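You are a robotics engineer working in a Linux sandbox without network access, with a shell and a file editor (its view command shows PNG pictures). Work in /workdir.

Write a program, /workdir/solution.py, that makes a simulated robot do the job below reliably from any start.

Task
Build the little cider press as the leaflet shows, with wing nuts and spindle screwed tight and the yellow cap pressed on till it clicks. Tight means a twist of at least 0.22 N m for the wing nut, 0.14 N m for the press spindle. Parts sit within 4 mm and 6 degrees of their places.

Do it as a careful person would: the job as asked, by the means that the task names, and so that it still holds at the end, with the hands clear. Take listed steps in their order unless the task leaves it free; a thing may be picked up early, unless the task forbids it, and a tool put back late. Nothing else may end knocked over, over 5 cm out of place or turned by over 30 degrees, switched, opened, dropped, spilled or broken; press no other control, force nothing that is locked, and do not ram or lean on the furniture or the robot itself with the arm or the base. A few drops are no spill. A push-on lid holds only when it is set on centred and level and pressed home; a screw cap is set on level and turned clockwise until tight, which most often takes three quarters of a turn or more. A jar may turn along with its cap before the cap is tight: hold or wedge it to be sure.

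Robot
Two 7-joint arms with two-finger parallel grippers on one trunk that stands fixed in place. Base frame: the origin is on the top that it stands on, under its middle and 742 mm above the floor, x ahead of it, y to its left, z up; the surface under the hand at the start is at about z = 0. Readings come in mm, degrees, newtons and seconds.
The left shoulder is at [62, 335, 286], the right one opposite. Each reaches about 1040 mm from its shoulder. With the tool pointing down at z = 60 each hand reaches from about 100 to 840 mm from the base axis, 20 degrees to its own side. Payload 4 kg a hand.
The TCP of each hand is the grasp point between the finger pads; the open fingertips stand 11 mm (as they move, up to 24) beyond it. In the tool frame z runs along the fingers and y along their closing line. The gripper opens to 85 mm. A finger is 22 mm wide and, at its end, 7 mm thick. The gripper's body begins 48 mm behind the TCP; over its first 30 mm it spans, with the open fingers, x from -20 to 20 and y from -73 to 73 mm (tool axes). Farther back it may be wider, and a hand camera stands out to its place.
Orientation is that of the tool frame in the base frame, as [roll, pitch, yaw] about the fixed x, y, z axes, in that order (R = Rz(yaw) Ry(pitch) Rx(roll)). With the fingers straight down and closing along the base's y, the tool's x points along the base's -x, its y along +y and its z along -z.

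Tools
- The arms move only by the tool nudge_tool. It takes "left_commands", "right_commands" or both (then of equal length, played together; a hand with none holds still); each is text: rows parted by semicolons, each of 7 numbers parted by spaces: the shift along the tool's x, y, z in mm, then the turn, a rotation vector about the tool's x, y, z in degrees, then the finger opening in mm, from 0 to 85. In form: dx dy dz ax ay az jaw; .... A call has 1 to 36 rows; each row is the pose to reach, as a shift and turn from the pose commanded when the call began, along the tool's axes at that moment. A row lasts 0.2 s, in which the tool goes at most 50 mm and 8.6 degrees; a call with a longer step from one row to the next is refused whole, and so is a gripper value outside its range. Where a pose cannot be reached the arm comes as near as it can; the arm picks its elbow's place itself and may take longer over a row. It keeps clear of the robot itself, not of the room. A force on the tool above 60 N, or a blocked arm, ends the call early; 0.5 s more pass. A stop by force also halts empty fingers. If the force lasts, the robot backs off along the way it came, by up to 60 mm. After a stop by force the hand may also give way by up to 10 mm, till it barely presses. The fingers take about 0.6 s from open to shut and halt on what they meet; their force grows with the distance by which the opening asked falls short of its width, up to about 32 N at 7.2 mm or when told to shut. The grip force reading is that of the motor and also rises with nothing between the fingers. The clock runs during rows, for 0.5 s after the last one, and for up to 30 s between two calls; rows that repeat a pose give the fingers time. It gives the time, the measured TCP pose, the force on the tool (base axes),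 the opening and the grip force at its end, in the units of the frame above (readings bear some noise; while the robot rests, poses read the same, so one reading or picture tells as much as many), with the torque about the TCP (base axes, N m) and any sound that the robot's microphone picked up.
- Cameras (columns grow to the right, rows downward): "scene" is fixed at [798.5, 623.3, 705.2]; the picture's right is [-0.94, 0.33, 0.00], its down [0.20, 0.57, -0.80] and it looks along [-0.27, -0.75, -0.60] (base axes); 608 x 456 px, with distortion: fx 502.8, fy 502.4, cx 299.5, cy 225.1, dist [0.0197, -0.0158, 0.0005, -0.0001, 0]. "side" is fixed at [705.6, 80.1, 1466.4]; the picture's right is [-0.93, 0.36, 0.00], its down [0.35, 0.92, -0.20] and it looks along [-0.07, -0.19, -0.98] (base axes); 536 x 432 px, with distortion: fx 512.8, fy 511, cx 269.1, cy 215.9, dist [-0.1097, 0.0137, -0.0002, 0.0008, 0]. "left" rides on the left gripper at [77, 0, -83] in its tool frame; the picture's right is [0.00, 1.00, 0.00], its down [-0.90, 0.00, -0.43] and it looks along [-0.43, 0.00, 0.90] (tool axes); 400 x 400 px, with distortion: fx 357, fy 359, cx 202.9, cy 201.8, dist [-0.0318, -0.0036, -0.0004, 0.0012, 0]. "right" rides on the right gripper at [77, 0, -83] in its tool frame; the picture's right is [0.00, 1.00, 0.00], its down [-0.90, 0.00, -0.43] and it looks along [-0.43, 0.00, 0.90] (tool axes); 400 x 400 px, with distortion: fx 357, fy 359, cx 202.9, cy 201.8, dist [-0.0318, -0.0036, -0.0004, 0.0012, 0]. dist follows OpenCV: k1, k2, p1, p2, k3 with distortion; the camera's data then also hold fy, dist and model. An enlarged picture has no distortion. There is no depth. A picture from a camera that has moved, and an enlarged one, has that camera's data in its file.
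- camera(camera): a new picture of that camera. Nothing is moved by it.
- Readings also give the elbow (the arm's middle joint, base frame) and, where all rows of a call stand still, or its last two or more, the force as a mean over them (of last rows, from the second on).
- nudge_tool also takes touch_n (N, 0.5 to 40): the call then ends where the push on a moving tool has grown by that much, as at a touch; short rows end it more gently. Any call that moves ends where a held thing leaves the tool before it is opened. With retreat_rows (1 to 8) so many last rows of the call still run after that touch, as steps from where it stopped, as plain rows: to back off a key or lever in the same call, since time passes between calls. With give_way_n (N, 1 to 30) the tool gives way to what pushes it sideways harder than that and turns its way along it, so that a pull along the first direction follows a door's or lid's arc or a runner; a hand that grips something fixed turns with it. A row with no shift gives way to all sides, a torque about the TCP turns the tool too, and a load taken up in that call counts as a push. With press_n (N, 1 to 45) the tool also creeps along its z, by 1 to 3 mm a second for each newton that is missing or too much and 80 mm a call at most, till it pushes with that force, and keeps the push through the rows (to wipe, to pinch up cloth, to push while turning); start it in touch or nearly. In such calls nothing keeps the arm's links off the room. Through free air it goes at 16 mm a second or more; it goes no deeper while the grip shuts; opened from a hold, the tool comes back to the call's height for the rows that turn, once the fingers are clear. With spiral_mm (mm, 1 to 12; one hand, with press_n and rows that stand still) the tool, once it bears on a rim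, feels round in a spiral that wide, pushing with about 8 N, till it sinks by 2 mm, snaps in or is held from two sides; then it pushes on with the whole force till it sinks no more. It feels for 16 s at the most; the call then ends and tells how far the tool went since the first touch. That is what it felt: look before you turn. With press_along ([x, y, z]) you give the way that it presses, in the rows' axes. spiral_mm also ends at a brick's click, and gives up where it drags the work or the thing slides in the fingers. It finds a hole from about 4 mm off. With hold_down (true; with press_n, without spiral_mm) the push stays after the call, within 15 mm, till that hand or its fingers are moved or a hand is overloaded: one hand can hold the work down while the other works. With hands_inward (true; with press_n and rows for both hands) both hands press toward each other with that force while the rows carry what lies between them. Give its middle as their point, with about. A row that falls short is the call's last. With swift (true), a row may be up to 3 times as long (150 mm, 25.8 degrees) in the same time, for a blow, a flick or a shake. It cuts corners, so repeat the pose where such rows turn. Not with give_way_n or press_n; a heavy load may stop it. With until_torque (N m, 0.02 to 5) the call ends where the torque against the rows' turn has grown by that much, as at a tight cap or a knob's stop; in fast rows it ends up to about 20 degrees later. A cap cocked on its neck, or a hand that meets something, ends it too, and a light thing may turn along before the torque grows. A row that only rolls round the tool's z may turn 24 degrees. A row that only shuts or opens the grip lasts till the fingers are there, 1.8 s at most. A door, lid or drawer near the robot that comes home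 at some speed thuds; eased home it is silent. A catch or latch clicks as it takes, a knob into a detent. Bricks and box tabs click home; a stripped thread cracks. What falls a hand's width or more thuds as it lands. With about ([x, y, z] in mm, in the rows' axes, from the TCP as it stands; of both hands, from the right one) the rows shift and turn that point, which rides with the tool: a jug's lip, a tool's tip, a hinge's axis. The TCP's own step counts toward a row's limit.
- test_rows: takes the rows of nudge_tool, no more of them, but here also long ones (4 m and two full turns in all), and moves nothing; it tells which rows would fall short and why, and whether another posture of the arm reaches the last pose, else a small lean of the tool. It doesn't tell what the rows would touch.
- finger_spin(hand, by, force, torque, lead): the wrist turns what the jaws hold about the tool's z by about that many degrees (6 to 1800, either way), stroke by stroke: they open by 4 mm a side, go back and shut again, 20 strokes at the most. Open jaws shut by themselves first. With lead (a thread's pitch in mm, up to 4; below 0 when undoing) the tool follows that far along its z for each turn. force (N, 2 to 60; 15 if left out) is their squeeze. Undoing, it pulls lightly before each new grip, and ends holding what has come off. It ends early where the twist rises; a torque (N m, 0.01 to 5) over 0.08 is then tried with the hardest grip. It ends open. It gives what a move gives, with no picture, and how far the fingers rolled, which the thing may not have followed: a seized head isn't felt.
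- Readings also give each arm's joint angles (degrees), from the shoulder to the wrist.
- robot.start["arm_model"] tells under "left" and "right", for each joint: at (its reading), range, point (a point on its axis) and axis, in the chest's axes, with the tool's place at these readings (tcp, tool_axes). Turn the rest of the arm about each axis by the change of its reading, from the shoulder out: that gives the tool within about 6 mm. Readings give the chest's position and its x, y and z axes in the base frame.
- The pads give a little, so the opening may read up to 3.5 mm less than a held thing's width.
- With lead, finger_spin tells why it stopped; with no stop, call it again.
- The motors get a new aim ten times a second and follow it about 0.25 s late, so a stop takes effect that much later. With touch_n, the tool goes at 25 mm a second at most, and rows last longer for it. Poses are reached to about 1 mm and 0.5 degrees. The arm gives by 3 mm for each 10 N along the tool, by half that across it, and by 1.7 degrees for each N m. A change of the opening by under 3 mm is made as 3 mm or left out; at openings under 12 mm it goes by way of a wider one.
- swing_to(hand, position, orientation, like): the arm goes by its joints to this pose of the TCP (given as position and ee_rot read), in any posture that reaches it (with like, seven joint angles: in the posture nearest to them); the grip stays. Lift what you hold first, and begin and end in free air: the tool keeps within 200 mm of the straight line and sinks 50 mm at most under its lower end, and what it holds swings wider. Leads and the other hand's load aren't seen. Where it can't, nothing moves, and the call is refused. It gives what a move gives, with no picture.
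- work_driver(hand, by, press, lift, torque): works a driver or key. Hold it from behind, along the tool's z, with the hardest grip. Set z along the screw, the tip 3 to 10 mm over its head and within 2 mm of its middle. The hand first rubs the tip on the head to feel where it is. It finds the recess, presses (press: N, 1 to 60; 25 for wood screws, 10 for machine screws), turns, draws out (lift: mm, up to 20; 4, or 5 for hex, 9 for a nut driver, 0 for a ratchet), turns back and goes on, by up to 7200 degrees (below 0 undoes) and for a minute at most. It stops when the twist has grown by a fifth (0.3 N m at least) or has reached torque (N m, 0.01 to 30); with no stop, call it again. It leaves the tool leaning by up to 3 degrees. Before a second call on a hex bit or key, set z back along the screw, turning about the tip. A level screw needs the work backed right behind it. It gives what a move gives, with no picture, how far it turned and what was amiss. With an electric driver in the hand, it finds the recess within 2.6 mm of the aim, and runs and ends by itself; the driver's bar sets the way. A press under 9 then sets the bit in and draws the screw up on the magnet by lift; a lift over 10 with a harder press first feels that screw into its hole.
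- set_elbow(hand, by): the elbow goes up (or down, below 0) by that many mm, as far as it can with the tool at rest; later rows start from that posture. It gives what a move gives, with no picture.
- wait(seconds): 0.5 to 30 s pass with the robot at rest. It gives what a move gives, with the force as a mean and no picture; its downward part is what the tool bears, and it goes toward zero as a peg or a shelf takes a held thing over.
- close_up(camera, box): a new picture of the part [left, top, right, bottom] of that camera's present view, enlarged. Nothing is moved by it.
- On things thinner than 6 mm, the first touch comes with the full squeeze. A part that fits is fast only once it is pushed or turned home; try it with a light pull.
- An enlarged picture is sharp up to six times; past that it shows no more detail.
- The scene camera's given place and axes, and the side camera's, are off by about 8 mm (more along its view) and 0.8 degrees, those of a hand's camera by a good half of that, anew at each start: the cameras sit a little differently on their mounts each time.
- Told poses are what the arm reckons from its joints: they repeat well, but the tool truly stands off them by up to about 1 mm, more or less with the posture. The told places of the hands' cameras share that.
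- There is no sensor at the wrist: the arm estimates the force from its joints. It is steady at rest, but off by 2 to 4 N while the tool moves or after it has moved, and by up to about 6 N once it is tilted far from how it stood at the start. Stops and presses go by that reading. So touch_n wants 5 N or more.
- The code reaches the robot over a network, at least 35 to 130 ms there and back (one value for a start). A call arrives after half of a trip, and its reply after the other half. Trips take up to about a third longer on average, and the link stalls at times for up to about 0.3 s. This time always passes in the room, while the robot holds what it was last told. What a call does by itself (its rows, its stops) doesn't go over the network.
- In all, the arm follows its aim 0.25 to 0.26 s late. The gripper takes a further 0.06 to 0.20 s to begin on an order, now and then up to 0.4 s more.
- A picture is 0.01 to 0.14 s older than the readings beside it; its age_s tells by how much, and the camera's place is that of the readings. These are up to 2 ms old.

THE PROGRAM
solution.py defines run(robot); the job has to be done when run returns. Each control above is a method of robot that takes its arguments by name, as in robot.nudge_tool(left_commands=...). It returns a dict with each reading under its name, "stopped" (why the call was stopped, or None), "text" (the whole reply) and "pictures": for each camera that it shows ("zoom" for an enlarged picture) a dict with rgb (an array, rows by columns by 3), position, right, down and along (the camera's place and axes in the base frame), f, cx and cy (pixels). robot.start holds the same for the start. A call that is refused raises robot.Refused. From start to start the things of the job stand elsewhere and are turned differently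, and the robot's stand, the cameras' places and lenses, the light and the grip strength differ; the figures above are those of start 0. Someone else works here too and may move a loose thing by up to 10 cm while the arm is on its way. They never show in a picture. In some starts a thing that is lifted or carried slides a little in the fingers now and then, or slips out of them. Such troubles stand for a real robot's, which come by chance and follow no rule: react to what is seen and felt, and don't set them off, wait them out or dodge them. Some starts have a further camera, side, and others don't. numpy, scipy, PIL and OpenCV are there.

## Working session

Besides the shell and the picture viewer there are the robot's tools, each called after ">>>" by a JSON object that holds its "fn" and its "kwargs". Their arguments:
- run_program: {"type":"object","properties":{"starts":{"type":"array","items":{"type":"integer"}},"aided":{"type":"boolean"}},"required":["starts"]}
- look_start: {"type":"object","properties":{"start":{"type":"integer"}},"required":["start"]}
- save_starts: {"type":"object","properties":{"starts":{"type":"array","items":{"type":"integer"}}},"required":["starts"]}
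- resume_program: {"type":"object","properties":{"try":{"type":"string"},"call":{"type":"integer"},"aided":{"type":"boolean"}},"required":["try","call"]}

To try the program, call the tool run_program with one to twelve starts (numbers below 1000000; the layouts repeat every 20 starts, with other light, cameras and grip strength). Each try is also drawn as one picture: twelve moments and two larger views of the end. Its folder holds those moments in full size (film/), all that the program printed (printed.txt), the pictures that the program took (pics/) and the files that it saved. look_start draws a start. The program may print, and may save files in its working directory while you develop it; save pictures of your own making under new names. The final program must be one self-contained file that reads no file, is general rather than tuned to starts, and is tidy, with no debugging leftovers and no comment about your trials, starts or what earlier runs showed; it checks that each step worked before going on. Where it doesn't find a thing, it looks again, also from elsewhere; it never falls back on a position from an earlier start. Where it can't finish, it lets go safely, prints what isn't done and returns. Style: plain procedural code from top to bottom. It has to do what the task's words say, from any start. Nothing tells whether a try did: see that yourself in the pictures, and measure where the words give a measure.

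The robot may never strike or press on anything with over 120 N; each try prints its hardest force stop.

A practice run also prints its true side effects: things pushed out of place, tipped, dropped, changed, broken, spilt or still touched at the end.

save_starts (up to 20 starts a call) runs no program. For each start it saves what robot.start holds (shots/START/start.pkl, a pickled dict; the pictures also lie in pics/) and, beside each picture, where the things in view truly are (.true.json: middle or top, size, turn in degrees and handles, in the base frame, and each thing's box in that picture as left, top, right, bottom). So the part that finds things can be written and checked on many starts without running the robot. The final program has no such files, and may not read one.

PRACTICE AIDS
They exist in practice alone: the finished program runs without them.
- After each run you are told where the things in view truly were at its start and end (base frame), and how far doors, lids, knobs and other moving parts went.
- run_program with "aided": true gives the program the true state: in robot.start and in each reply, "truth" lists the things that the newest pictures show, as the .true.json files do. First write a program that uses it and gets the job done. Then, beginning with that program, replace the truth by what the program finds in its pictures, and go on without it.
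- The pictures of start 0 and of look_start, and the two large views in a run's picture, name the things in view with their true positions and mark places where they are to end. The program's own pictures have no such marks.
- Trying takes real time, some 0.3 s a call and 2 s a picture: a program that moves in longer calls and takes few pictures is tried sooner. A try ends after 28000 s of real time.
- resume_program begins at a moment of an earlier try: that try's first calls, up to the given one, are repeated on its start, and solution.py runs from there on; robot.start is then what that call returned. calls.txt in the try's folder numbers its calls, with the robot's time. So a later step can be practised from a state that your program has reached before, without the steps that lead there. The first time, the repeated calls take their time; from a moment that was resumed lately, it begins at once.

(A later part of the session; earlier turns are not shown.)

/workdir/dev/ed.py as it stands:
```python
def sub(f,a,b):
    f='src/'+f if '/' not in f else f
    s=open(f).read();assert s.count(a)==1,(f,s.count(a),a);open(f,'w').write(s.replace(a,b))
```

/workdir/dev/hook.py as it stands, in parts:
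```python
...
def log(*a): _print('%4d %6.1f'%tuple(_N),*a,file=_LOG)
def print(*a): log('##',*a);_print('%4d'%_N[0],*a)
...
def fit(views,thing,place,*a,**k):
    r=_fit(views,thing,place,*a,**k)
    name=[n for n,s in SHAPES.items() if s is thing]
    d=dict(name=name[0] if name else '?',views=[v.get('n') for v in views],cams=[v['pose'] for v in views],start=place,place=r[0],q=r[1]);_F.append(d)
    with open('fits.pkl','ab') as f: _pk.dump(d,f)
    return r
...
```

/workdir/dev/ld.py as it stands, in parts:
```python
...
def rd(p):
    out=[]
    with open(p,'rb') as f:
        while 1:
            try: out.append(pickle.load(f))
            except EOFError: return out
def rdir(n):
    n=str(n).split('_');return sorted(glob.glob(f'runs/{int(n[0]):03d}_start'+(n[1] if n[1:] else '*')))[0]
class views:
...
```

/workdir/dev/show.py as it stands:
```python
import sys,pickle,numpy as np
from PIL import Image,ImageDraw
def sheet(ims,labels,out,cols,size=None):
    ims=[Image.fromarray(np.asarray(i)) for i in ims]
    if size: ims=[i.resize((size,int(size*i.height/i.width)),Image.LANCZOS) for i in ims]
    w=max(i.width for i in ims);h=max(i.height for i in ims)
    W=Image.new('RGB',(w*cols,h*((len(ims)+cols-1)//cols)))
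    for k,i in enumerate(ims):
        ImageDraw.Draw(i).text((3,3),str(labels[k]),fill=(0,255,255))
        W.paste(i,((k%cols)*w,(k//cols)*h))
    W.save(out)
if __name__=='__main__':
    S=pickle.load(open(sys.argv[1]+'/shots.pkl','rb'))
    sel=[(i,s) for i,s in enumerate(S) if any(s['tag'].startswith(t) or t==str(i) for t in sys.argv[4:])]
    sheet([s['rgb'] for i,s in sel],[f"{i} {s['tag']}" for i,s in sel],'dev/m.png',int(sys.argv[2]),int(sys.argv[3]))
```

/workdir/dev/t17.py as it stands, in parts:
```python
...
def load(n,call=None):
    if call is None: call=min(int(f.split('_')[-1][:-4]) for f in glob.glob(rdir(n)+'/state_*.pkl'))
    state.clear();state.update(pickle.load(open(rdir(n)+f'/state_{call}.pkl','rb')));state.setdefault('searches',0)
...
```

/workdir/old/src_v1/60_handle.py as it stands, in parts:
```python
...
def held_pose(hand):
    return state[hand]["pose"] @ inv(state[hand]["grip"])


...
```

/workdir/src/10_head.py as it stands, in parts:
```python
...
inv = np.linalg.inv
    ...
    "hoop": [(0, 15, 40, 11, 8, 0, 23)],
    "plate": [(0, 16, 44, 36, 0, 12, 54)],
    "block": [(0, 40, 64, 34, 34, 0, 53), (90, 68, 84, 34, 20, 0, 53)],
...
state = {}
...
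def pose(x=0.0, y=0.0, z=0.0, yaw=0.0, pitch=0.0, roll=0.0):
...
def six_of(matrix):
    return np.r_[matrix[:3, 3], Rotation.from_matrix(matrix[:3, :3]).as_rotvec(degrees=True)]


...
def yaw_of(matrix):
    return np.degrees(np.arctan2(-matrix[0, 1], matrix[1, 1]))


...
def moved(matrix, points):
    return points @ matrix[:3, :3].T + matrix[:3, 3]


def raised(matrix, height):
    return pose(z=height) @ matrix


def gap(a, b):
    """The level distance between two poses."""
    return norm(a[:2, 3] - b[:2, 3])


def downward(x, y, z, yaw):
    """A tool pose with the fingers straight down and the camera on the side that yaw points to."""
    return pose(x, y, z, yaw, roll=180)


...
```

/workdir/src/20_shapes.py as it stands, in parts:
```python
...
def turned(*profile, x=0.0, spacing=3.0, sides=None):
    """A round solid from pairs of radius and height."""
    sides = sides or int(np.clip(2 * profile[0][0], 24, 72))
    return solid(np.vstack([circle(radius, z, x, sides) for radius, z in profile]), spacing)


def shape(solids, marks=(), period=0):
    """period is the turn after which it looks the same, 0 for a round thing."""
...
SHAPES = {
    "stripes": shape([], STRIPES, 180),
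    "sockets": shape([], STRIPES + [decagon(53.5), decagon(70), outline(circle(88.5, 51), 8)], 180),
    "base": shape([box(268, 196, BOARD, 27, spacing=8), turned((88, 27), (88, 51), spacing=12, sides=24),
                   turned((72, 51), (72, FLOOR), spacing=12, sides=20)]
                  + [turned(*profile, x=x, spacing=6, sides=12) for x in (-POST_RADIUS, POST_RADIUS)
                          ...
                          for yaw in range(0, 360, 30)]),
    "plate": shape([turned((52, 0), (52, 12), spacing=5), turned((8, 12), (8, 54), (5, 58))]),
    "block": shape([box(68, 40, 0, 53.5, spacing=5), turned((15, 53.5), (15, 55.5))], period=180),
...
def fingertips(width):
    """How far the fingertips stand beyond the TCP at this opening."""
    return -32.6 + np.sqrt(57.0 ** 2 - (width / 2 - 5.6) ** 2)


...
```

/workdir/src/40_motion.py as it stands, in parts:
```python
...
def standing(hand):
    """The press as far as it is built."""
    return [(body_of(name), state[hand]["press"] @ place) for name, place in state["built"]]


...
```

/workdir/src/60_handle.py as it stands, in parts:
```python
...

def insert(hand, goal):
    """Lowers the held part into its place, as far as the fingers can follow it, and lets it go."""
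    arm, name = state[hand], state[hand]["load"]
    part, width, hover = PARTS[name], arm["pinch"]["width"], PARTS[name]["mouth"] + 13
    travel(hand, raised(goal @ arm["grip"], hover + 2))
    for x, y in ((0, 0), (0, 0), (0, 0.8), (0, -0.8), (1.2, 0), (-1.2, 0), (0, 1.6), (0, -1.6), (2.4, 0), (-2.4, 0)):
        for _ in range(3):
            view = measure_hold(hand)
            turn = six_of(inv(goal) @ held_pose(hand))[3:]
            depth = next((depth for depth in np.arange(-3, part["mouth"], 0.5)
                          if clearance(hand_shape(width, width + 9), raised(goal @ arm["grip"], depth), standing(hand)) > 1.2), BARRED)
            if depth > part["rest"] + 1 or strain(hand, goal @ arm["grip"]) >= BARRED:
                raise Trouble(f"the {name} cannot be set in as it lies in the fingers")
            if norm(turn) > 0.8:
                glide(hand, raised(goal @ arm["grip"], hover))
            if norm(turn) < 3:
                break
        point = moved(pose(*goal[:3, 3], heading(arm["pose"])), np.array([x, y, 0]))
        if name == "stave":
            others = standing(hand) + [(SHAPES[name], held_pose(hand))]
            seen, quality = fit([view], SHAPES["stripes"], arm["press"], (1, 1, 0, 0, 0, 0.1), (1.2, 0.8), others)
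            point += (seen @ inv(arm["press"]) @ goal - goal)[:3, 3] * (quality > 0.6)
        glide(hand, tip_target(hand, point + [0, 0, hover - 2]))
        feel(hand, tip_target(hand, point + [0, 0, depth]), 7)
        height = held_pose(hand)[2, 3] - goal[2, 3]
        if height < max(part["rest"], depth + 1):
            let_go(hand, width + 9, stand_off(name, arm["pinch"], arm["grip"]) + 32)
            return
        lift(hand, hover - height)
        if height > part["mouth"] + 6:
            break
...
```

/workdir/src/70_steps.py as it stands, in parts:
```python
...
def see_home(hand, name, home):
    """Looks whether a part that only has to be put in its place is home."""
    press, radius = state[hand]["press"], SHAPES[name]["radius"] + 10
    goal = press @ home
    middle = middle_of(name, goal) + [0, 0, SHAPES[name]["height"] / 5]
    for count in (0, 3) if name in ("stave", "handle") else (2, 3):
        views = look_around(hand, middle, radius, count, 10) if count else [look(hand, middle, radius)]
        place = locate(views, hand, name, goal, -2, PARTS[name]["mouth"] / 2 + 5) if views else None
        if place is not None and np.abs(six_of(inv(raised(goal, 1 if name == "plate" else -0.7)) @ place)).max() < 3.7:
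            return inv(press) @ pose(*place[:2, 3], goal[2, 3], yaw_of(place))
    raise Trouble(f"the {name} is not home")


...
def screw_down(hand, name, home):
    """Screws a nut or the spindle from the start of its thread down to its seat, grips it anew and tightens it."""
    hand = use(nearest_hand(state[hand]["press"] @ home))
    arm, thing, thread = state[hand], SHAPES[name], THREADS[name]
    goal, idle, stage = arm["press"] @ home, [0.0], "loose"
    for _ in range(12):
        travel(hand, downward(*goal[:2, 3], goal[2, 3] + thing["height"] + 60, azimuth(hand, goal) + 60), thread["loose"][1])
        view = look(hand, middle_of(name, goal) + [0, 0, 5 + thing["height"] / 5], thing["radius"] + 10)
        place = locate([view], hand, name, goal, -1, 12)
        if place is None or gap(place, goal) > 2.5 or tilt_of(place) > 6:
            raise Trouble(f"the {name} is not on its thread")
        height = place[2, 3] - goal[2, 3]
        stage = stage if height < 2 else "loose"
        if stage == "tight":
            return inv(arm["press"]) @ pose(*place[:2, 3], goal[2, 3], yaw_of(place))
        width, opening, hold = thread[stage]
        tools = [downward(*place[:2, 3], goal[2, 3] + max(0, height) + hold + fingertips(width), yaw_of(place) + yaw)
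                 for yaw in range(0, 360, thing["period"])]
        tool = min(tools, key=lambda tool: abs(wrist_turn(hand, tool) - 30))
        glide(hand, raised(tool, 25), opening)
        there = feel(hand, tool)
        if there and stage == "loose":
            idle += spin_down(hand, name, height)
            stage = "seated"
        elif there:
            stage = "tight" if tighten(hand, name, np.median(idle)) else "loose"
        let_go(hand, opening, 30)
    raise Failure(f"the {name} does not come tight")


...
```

View /workdir/dev/m.png

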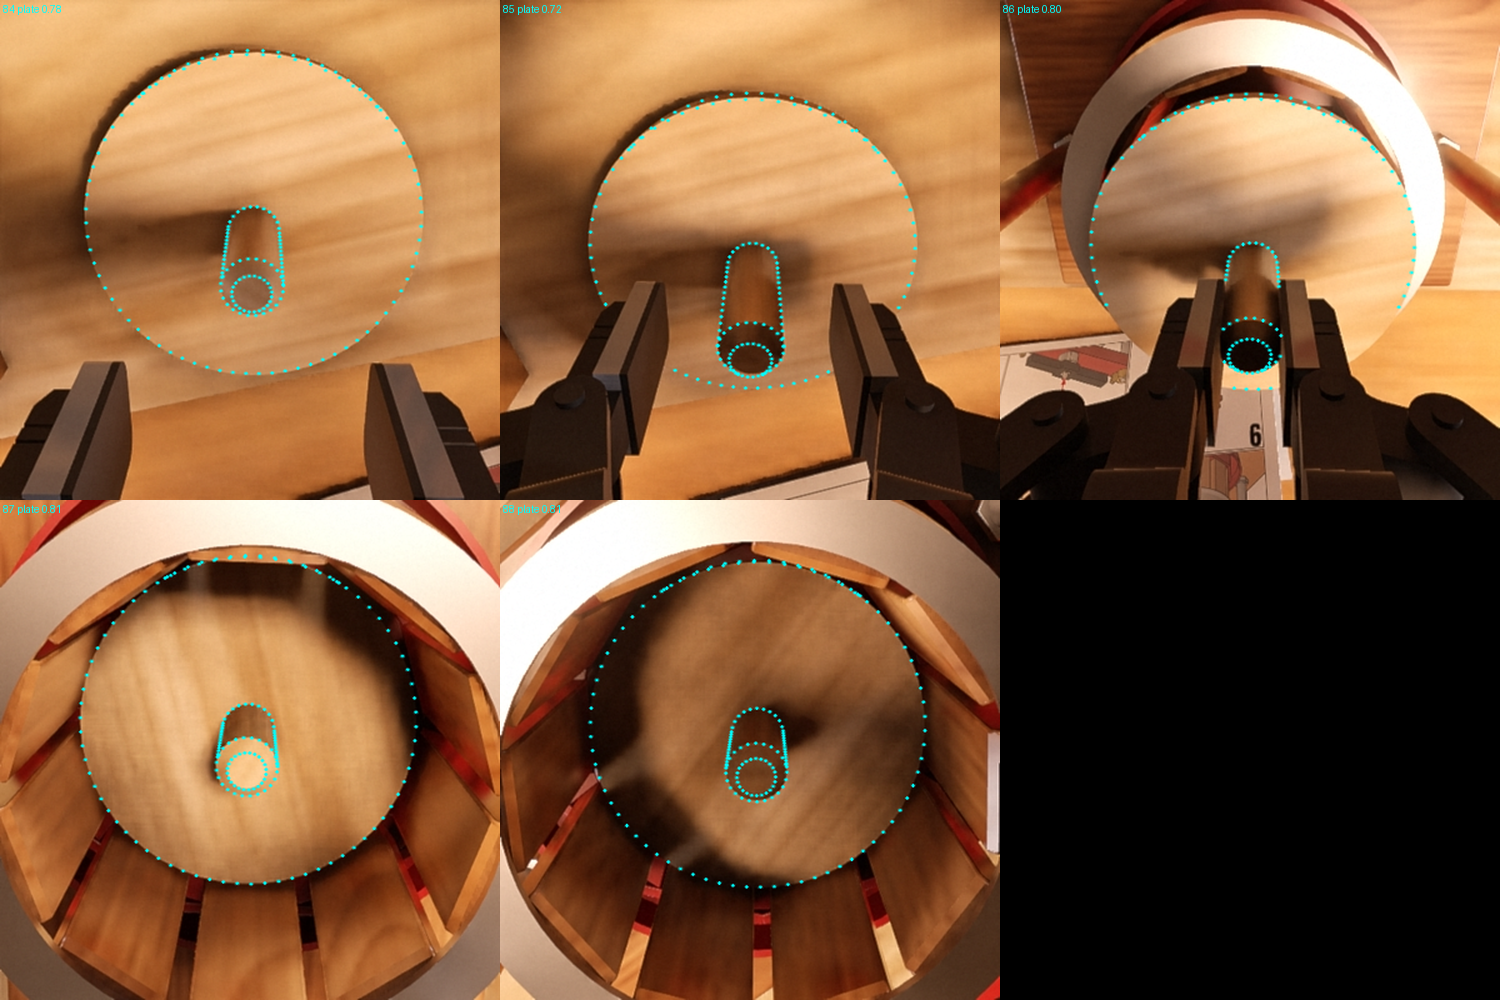

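```bash
cd /workdir; cat > dev/t42.py <<'E'
from ld import *
data=[]
for s in (20,21,23,25,26,27,28,29):
    n='27_%d'%s;V=views(n);st=pickle.load(open(rdir(n)+'/state.pkl','rb'));state.clear();state.update(st)
    state['built']=[b for b in st['built'] if b[0] in('base','stave','hoop')]
    L=open(rdir(n)+'/log.txt').read()
    h,ids=re.findall(r'locate (\w+) plate .* v\[([\d, ]+)\]',L)[-1]
    P=[p for k,p in st['built'] if k=='plate'][0]
    data.append(([V[int(i)] for i in ids.split(',')],state[h]['press']@P,standing(h)))
for t,prof in [(12,((8,54),(5,58))),(14,((8,54),(5,58))),(14,((8,58),)),(14,((8,57),(7,58))),(14,((8,56),(6,58))),(14,((8,56.5),(6.5,58))),(14,((8,55),(6.5,58)))]:
    S=shape([turned((52,0),(52,t),spacing=5),turned((8,t),*prof)])
    r=[fit(v,S,P,(1.5,1.5,2,1,1,0),others=o) for v,P,o in data]
    print(t,prof,'q %.3f'%np.mean([q for _,q in r]),'d',np.mean([six_of(inv(d[1])@p) for (p,_),d in zip(r,data)],axis=0),np.std([p[2,3] for p,_ in r]).round(2))
E
timeout 500 python3 dev/t42.py
```

```text
12 ((8, 54), (5, 58)) q 0.793 d [-0.    0.    1.59  0.07  0.02  0.  ] 0.31
14 ((8, 54), (5, 58)) q 0.826 d [ 0.03 -0.05  0.12 -0.04  0.02 -0.  ] 0.34
14 ((8, 58),) q 0.779 d [ 0.   -0.03 -0.14 -0.03  0.03  0.  ] 0.34
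14 ((8, 57), (7, 58)) q 0.731 d [ 0.01 -0.03 -0.14 -0.    0.02 -0.  ] 0.31
14 ((8, 56), (6, 58)) q 0.734 d [ 0.   -0.02 -0.15  0.04  0.01 -0.  ] 0.32
14 ((8, 56.5), (6.5, 58)) q 0.721 d [ 0.01 -0.03 -0.13 -0.02  0.07  0.  ] 0.3
14 ((8, 55), (6.5, 58)) q 0.748 d [ 0.03 -0.04 -0.   -0.02 -0.    0.  ] 0.3
```

```bash
cd /workdir; python3 - <<'E'
import re,glob,numpy as np,collections
np.set_printoptions(suppress=True,precision=2,linewidth=200)
D=collections.defaultdict(list)
for f in glob.glob('runs/02[47]_*/log.txt'):
    for m in re.finditer(r'locate \w+ (\w+) \[([^\]]*)\]',open(f).read()):
        D[m[1]].append([float(x) for x in m[2].split()])
for k,v in D.items():
    v=np.array(v)
    if k in('nut','spindle','cap'): continue
    print(k,len(v),'mean',v.mean(0),'min',v.min(0),'max',v.max(0))
E
grep -hE "##" runs/02[47]_*/log.txt | sed -E 's/^ *[0-9]+ +[0-9.]+ //' | sort | uniq -c | sort -rn
```

```text
stave 170 mean [0.04 0.1  0.24 0.02 0.01 0.03] min [-0.8 -0.4 -2.  -0.5 -0.6 -0.8] max [0.6 0.6 1.6 0.5 1.1 1.3]
hoop 17 mean [-0.19  0.3  -0.53  0.09 -0.08  0.  ] min [-1.6 -0.7 -1.8 -0.3 -0.4 -0. ] max [ 1.2  1.6  0.2  0.3  0.1 -0. ]
plate 17 mean [-0.03  0.92  1.55  0.14  0.06  0.  ] min [-1.2 -1.2  1.  -0.5 -0.6 -0. ] max [ 1.1  1.8  2.4  0.5  0.4 -0. ]
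block 17 mean [-0.06  0.05  0.11  0.01 -0.05  0.05] min [-1.  -0.7 -1.1 -0.2 -0.7 -0.3] max [0.7 1.2 1.1 0.2 0.3 0.5]
beam 17 mean [-0.1  -0.14 -1.4  -0.04  0.02 -0.08] min [-1.  -0.9 -2.5 -0.4 -0.3 -0.4] max [ 0.5  0.5 -0.2  0.5  0.3  0.3]
handle 17 mean [ 0.02  0.13 -0.26 -0.07 -0.05  0.05] min [-0.1 -0.3 -2.  -0.3 -0.5 -0.3] max [0.2 0.4 0.7 0.2 0.6 0.3]
     15 ## The press is built.
      4 ## Trying again: the spindle has shifted.
      3 ## Trying again: the stave slipped out of the fingers.
      2 ## Trying again: the cap did not click.
      2 ## Trying again: the block slipped out of the fingers.
      2 ## Stopped: the cap could not be mounted.
      2 ## Not done: cap.
      1 ## Trying again: the plate is not where it was seen.
      1 ## Trying again: the nut slipped out of the fingers.
      1 ## Trying again: the nut lies askew in the fingers.
      1 ## Trying again: the cap does not go in.
      1 ## Trying again: the block was not gripped.
```

```bash
cd /workdir; cp -r src old/src_027; cat > dev/e50.py <<'E'
from ed import sub
sub('src/20_shapes.py','turned((52, 0), (52, 12), spacing=5), turned((8, 12), (8, 54), (5, 58))','turned((52, 0), (52, 14), spacing=5), turned((8, 14), (8, 54), (5, 58))')
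sub('src/10_head.py','"plate": [(0, 16, 44, 36, 0, 12, 54)]','"plate": [(0, 16, 44, 36, 0, 14, 54)]')
sub('src/70_steps.py','raised(goal, 1 if name == "plate" else -0.7)','raised(goal, -0.7)')
sub('src/70_steps.py','''        height = place[2, 3] - goal[2, 3]
        stage = stage if height < 2 else "loose"
        if stage == "tight":
            return inv(arm["press"]) @ pose(*place[:2, 3], goal[2, 3], yaw_of(place))
        width, opening, hold = thread[stage]
        tools = [downward(*place[:2, 3], goal[2, 3] + max(0, height) + hold + fingertips(width), yaw_of(place) + yaw)
''','''        height, top = place[2, 3] - goal[2, 3], moved(place, np.array([0, 0, 0.85 * thing["height"]]))
        stage = stage if height < 2 else "loose"
        if stage == "tight":
            return inv(arm["press"]) @ pose(*top[:2], goal[2, 3], yaw_of(place))
        width, opening, hold = thread[stage]
        tools = [downward(*top[:2], goal[2, 3] + max(0, height) + hold + fingertips(width), yaw_of(place) + yaw)
''')
sub('src/60_handle.py','''        if name == "stave":
            others = standing(hand) + [(SHAPES[name], held_pose(hand))]
            seen, quality = fit([view], SHAPES["stripes"], arm["press"], (1, 1, 0, 0, 0, 0.1), (1.2, 0.8), others)
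            point += (seen @ inv(arm["press"]) @ goal - goal)[:3, 3] * (quality > 0.6)
''','''        point += goal_error(hand, view, goal) if name in ("stave", "cap") else 0
''')
sub('src/60_handle.py','''def insert(hand, goal):
''','''def goal_error(hand, view, goal):
    """How far a view shows the goal to be off, going by the floor's stripes under a stave and by the spindle under the cap."""
    name = state[hand]["load"]
    thing, place = (SHAPES["stripes"], state[hand]["press"]) if name == "stave" else standing(hand)[-2]
    others = [(other, at) for other, at in standing(hand) if other is not thing] + [(SHAPES[name], held_pose(hand))]
    seen, quality = fit([view], thing, place, (1, 1, 0, 0, 0, 0.1), (1.2, 0.8), others)
    return (seen @ inv(place) @ goal - goal)[:3, 3] * (quality > 0.6)


def insert(hand, goal):
''')
E
PYTHONPATH=dev python3 dev/e50.py; sed -n 140,220p src/30_vision.py; ls dev/x1*.py; cat dev/x13.py; cat dev/build.py
```

```text
def level_field(views, grid, others):
    """How clearly the views show an edge at each point of a level grid, for 12 directions; up to about 200."""
    total, count = np.zeros(grid.shape[:2] + (2,), np.float32), np.full(grid.shape[:2], 0.4, np.float32)
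    for view in views:
        pixels, eye = project(view, grid), view["pose"][:3, 3]
        shown = in_picture(view, pixels) & (norm(grid[..., :2] - eye[:2], axis=2) < view["slant"] * (eye[2] - grid[..., 2]))
        if shown.any():
            cell = norm(grid[0, 1] - grid[0, 0]) * view["f"] / norm(grid[shown].mean(axis=0) - eye)
            shown &= ~hidden_cells(grid, eye, view["fingers"])
            image = cv2.GaussianBlur(view["image"], (0, 0), 0.4 * cell) if cell > 1.5 else view["image"]
            total += edge_field(sample(image, pixels), 0.7) * (shown & ~hidden_cells(grid, eye, others))[..., None]
            count += shown
    return np.moveaxis(total @ circle(-200, 0, sides=12)[:, :2].T.astype(np.float32), 2, 0) / count


def sweep(views, thing, turns, area, spans, step, rise=0.0, most=1, others=(), apart=None):
    """The poses at which a thing's outlines from above show best. turns lists pairs of a pose about the area's
    origin and yaws to add to it; each is tried within the spans along the area's x and y, and up to rise higher."""
    layer = step * (2 if rise else 1)
    outlines = [top_edges(thing, base) for base, _ in turns]
    points = np.vstack([group for groups in outlines for group in groups])
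    margin, low = int(norm(points[:, :2], axis=1).max() / step) + 2, points[:, 2].min()
    levels, rows, columns = int(rise / layer) + 1, 2 * int(spans[1] / step) + 1, 2 * int(spans[0] / step) + 1
    xs, ys = (step * (np.arange(cells + 2 * margin) - cells // 2 - margin) for cells in (columns, rows))
    needed = np.unique(np.unique(np.round((points[:, 2] - low) / layer)).astype(int)[:, None] + np.arange(levels))
    volume = np.zeros((needed[-1] + 1, 12, len(ys), len(xs)), np.int16)
    for k in needed:
        volume[k] = level_field(views, moved(area, np.dstack(np.broadcast_arrays(xs[None], ys[:, None], low + k * layer))), others)
    best, choice, tried = np.full((levels, rows, columns), -999, np.float32), np.zeros((levels, rows, columns), int), []
    for (base, yaws), groups in zip(turns, outlines):
        for yaw in yaws if all(map(len, groups)) else ():
            means = []
            for group in groups:
                cells = np.c_[moved(pose(yaw=yaw), group[:, :3])[:, :2] / step + margin, (group[:, 2] - low) / layer,
                              (group[:, 3] + yaw) / 15]
                total = np.zeros(best.shape, np.int16)
                for column, row, k, direction in np.round(cells).astype(int).tolist():
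                    total += volume[k:k + levels, direction % 12, row:row + rows, column:column + columns]
                means.append(total / np.float32(len(group) + 2))
            score = 3 * np.minimum(*means) + means[0] + means[1]
            choice[score > best] = len(tried)
            np.maximum(best, score, out=best)
            tried.append(pose(yaw=yaw) @ base)
    found = []
    for _ in range(most if tried else 0):
        level, row, column = np.unravel_index(best.argmax(), best.shape)
        found.append(area @ pose(xs[column + margin], ys[row + margin], level * layer) @ tried[choice[level, row, column]])
        cv2.circle(best[level], (int(column), int(row)), int(min(apart or max(9, thing["radius"] / 4), spans[0] / 3) / step), -999, -1)
    return found


def angle_step(reach, step):
    return np.clip(np.degrees(1.5 * step / reach), 1, 15)


def upright_turns(thing, z, step):
    return [(pose(z=z), np.arange(0, thing["period"] or 1, angle_step(np.abs(thing["points"][:, :2]).max(), step)))]


def resting_turns(name, heights):
    """The ways in which a small part can rest on something flat at these heights."""
    bases = [pose(pitch=tilt) @ pose(yaw=spin) for tilt, spin in RESTS[name]]
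    return [(raised(base, z - lowest(name, base)), np.arange(0, 360 if abs(base[2, 2]) < 0.5 else SHAPES[name]["period"] or 1, 6))
            for base in bases for z in heights]


def any_turns(name, z, step):
    """All the ways in which a part may be turned, with its lowest point at height z."""
    thing, turns = SHAPES[name], []
    on_end = pose(pitch=90 * (name in ("beam", "handle"))) @ pose(*-thing["middle"])
    girth = np.abs(moved(on_end, thing["points"])[:, :2]).max()
    spins = np.linspace(0, thing["period"], 2 * int(thing["period"] / angle_step(girth, step) / 3) or 1, endpoint=False)
    pitch = 90 / round(90 / max(2.5, angle_step(thing["radius"], step)))
    for tilt in np.arange(0, 90.1 if name in REVERSIBLE else 180.1, pitch):
        yaws = np.linspace(0, 360, int(360 * np.sin(np.radians(tilt)) / pitch) + 1, endpoint=False)
        for spin in spins:
            base = pose(pitch=tilt) @ pose(yaw=spin) @ on_end
            turns.append((raised(base, z - lowest(name, base)), yaws))
    return turns
dev/x1.py
dev/x10.py
dev/x11.py
dev/x12.py
dev/x13.py

def build(done):
    load_state(state['robot'],'/workdir/runs/024_start8/state_618.pkl')
    beam=[p for n,p in state['built'] if n=='beam'][0]
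    spindle = mount("spindle", homes("spindle", beam, 2), screw_down)
    mount("handle", homes("handle", spindle, wrapped(yaw_of(spindle), 90)))
    mount("cap", homes("cap", spindle), press_on)
_begin=begin
def begin(robot):
    state.update(robot=robot)
import sys,glob
parts=[open(f).read().strip('\n') for f in sorted(glob.glob('src/*.py'))]
out='\n\n\n'.join(parts)+'\n'
for f in sys.argv[1:]: out+='\n'+open('dev/'+f+'.py').read()
open('solution.py','w').write(out);compile(out,'s','exec');print(len(out.splitlines()),'lines')
```

```bash
cd /workdir; cat > dev/e51.py <<'E'
from ed import sub
sub('src/60_handle.py','''    name = state[hand]["load"]
    thing, place = (SHAPES["stripes"], state[hand]["press"]) if name == "stave" else standing(hand)[-2]
''','''    name, press = state[hand]["load"], state[hand]["press"]
    thing, place = (SHAPES["stripes"], press) if name == "stave" else (SHAPES["spindle"], press @ dict(state["built"])["spindle"])
''')
E
PYTHONPATH=dev python3 dev/e51.py
cat > dev/t43.py <<'E'
from ld import *
for s in (20,21,22,25,29):
    n='27_%d'%s;V=views(n);st=pickle.load(open(rdir(n)+'/state.pkl','rb'));state.clear();state.update(st)
    state['built']=[b for b in st['built'] if b[0]!='cap']
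    F=rd(rdir(n)+'/fits.pkl');L=open(rdir(n)+'/log.txt').read()
    for name in('cap','stave'):
        i=[int(x) for x in re.findall(r'measure_hold \w+ %s .* v\[(\d+)\]'%name,L)][0]
        v=V[i];h=v['hand'];held=[f for f in F if f['views']==[i] and f['name']==name][0]['place']
        if name=='stave': state['built']=state['built'][:1]
        state[h].update(load=name,pose=v['tool'],grip=inv(held)@v['tool'])
        print(s,name,goal_error(h,v,held))
E
timeout 300 python3 dev/t43.py; python3 dev/build.py hook; timeout 550 python3 dev/t24.py 2>&1 | tail -5
```

```text
20 cap [-0. -0.  0.]
20 stave [-0.  0.  0.]
21 cap [0.22 0.53 0.  ]
21 stave [-0. -0.  0.]
22 cap [0.2  0.41 0.  ]
22 stave [0. 0. 0.]
25 cap [0. 0. 0.]
25 stave [0. 0. 0.]
29 cap [-0.2  -0.47  0.  ]
29 stave [ 0. -0.  0.]
1734 lines
23_13 nut left hand 3 load 12 rows 24 y -0..150 zmax 249 strain 4 0.6s
23_13 nut left hand 3 load 12 rows 34 y -3..160 zmax 250 strain 8 0.9s
23_13 spindle left hand 15 load 15 rows 20 y 0..150 zmax 291 strain 3 0.8s
23_13 handle left hand 2 load 15 rows 24 y 0..110 zmax 274 strain 0 0.6s
23_13 cap left hand 2 load 15 rows 27 y -0..92 zmax 274 strain 3 0.8s
```

```bash
cd /workdir; cat > dev/t44.py <<'E'
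from ld import *
for s in (20,21,22,23,25,27,29):
    F=rd(rdir('27_%d'%s)+'/fits.pkl')
    G=[f for f in F if f['name']=='stripes'][16:]
    print(s,' '.join('%.2f(%.1f)'%(f['q'],gap(f['start'],f['place'])) for f in G))
E
timeout 300 python3 dev/t44.py
```

```text
20 0.40(0.5) 0.85(0.1) 0.91(0.1) 0.08(0.1) 1.01(0.3) 0.12(0.2) 0.98(0.3) 0.86(0.3) 0.10(0.4) 0.07(0.2)
21 0.52(0.6) 1.00(0.1) 0.89(0.2) 0.15(0.2) 1.03(0.2) 0.11(0.4) 0.96(0.3) 0.82(0.1) 0.13(0.2) 0.08(0.3)
22 0.28(0.2) 0.97(0.3) 0.86(0.5) 0.11(0.3) 1.02(0.3) 0.32(0.3) 0.31(0.3) 0.98(0.4) 0.89(0.3) 0.10(0.2) 0.88(0.2)
23 0.34(0.1) 0.06(0.3) 0.11(0.1) 0.09(0.2) 1.00(0.3) 0.13(0.2) 0.94(0.4) 0.82(0.4) 0.84(0.2) 0.66(0.3)
25 0.41(0.2) 0.13(0.1) 0.12(0.6) 0.09(0.1) 0.96(0.3) 0.16(0.3) 0.93(0.2) 0.73(0.1) 0.84(0.1) 0.68(0.1)
27 0.39(0.1) 0.43(0.4) 0.36(0.1) 0.89(0.2) 0.98(0.1) 0.14(0.3) 1.02(0.2) 0.17(0.2) 0.99(0.3) 0.91(0.2) 0.09(0.3) 0.08(0.1)
29 0.41(0.2) 0.92(0.2) 0.96(0.1) 0.11(0.2) 1.02(0.3) 0.15(0.1) 1.00(0.3) 0.84(0.2) 0.12(0.1) 0.04(0.0)
```

```bash
cd /workdir; tail -5 solution.py
```

```text
_run=run
def run(robot):
    try: _run(_R(robot))
    except Exception: log(_tb.format_exc());_print(_tb.format_exc()[-600:])
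    log('end real %.0f'%(_tm.time()-_T0));dump_state()
```

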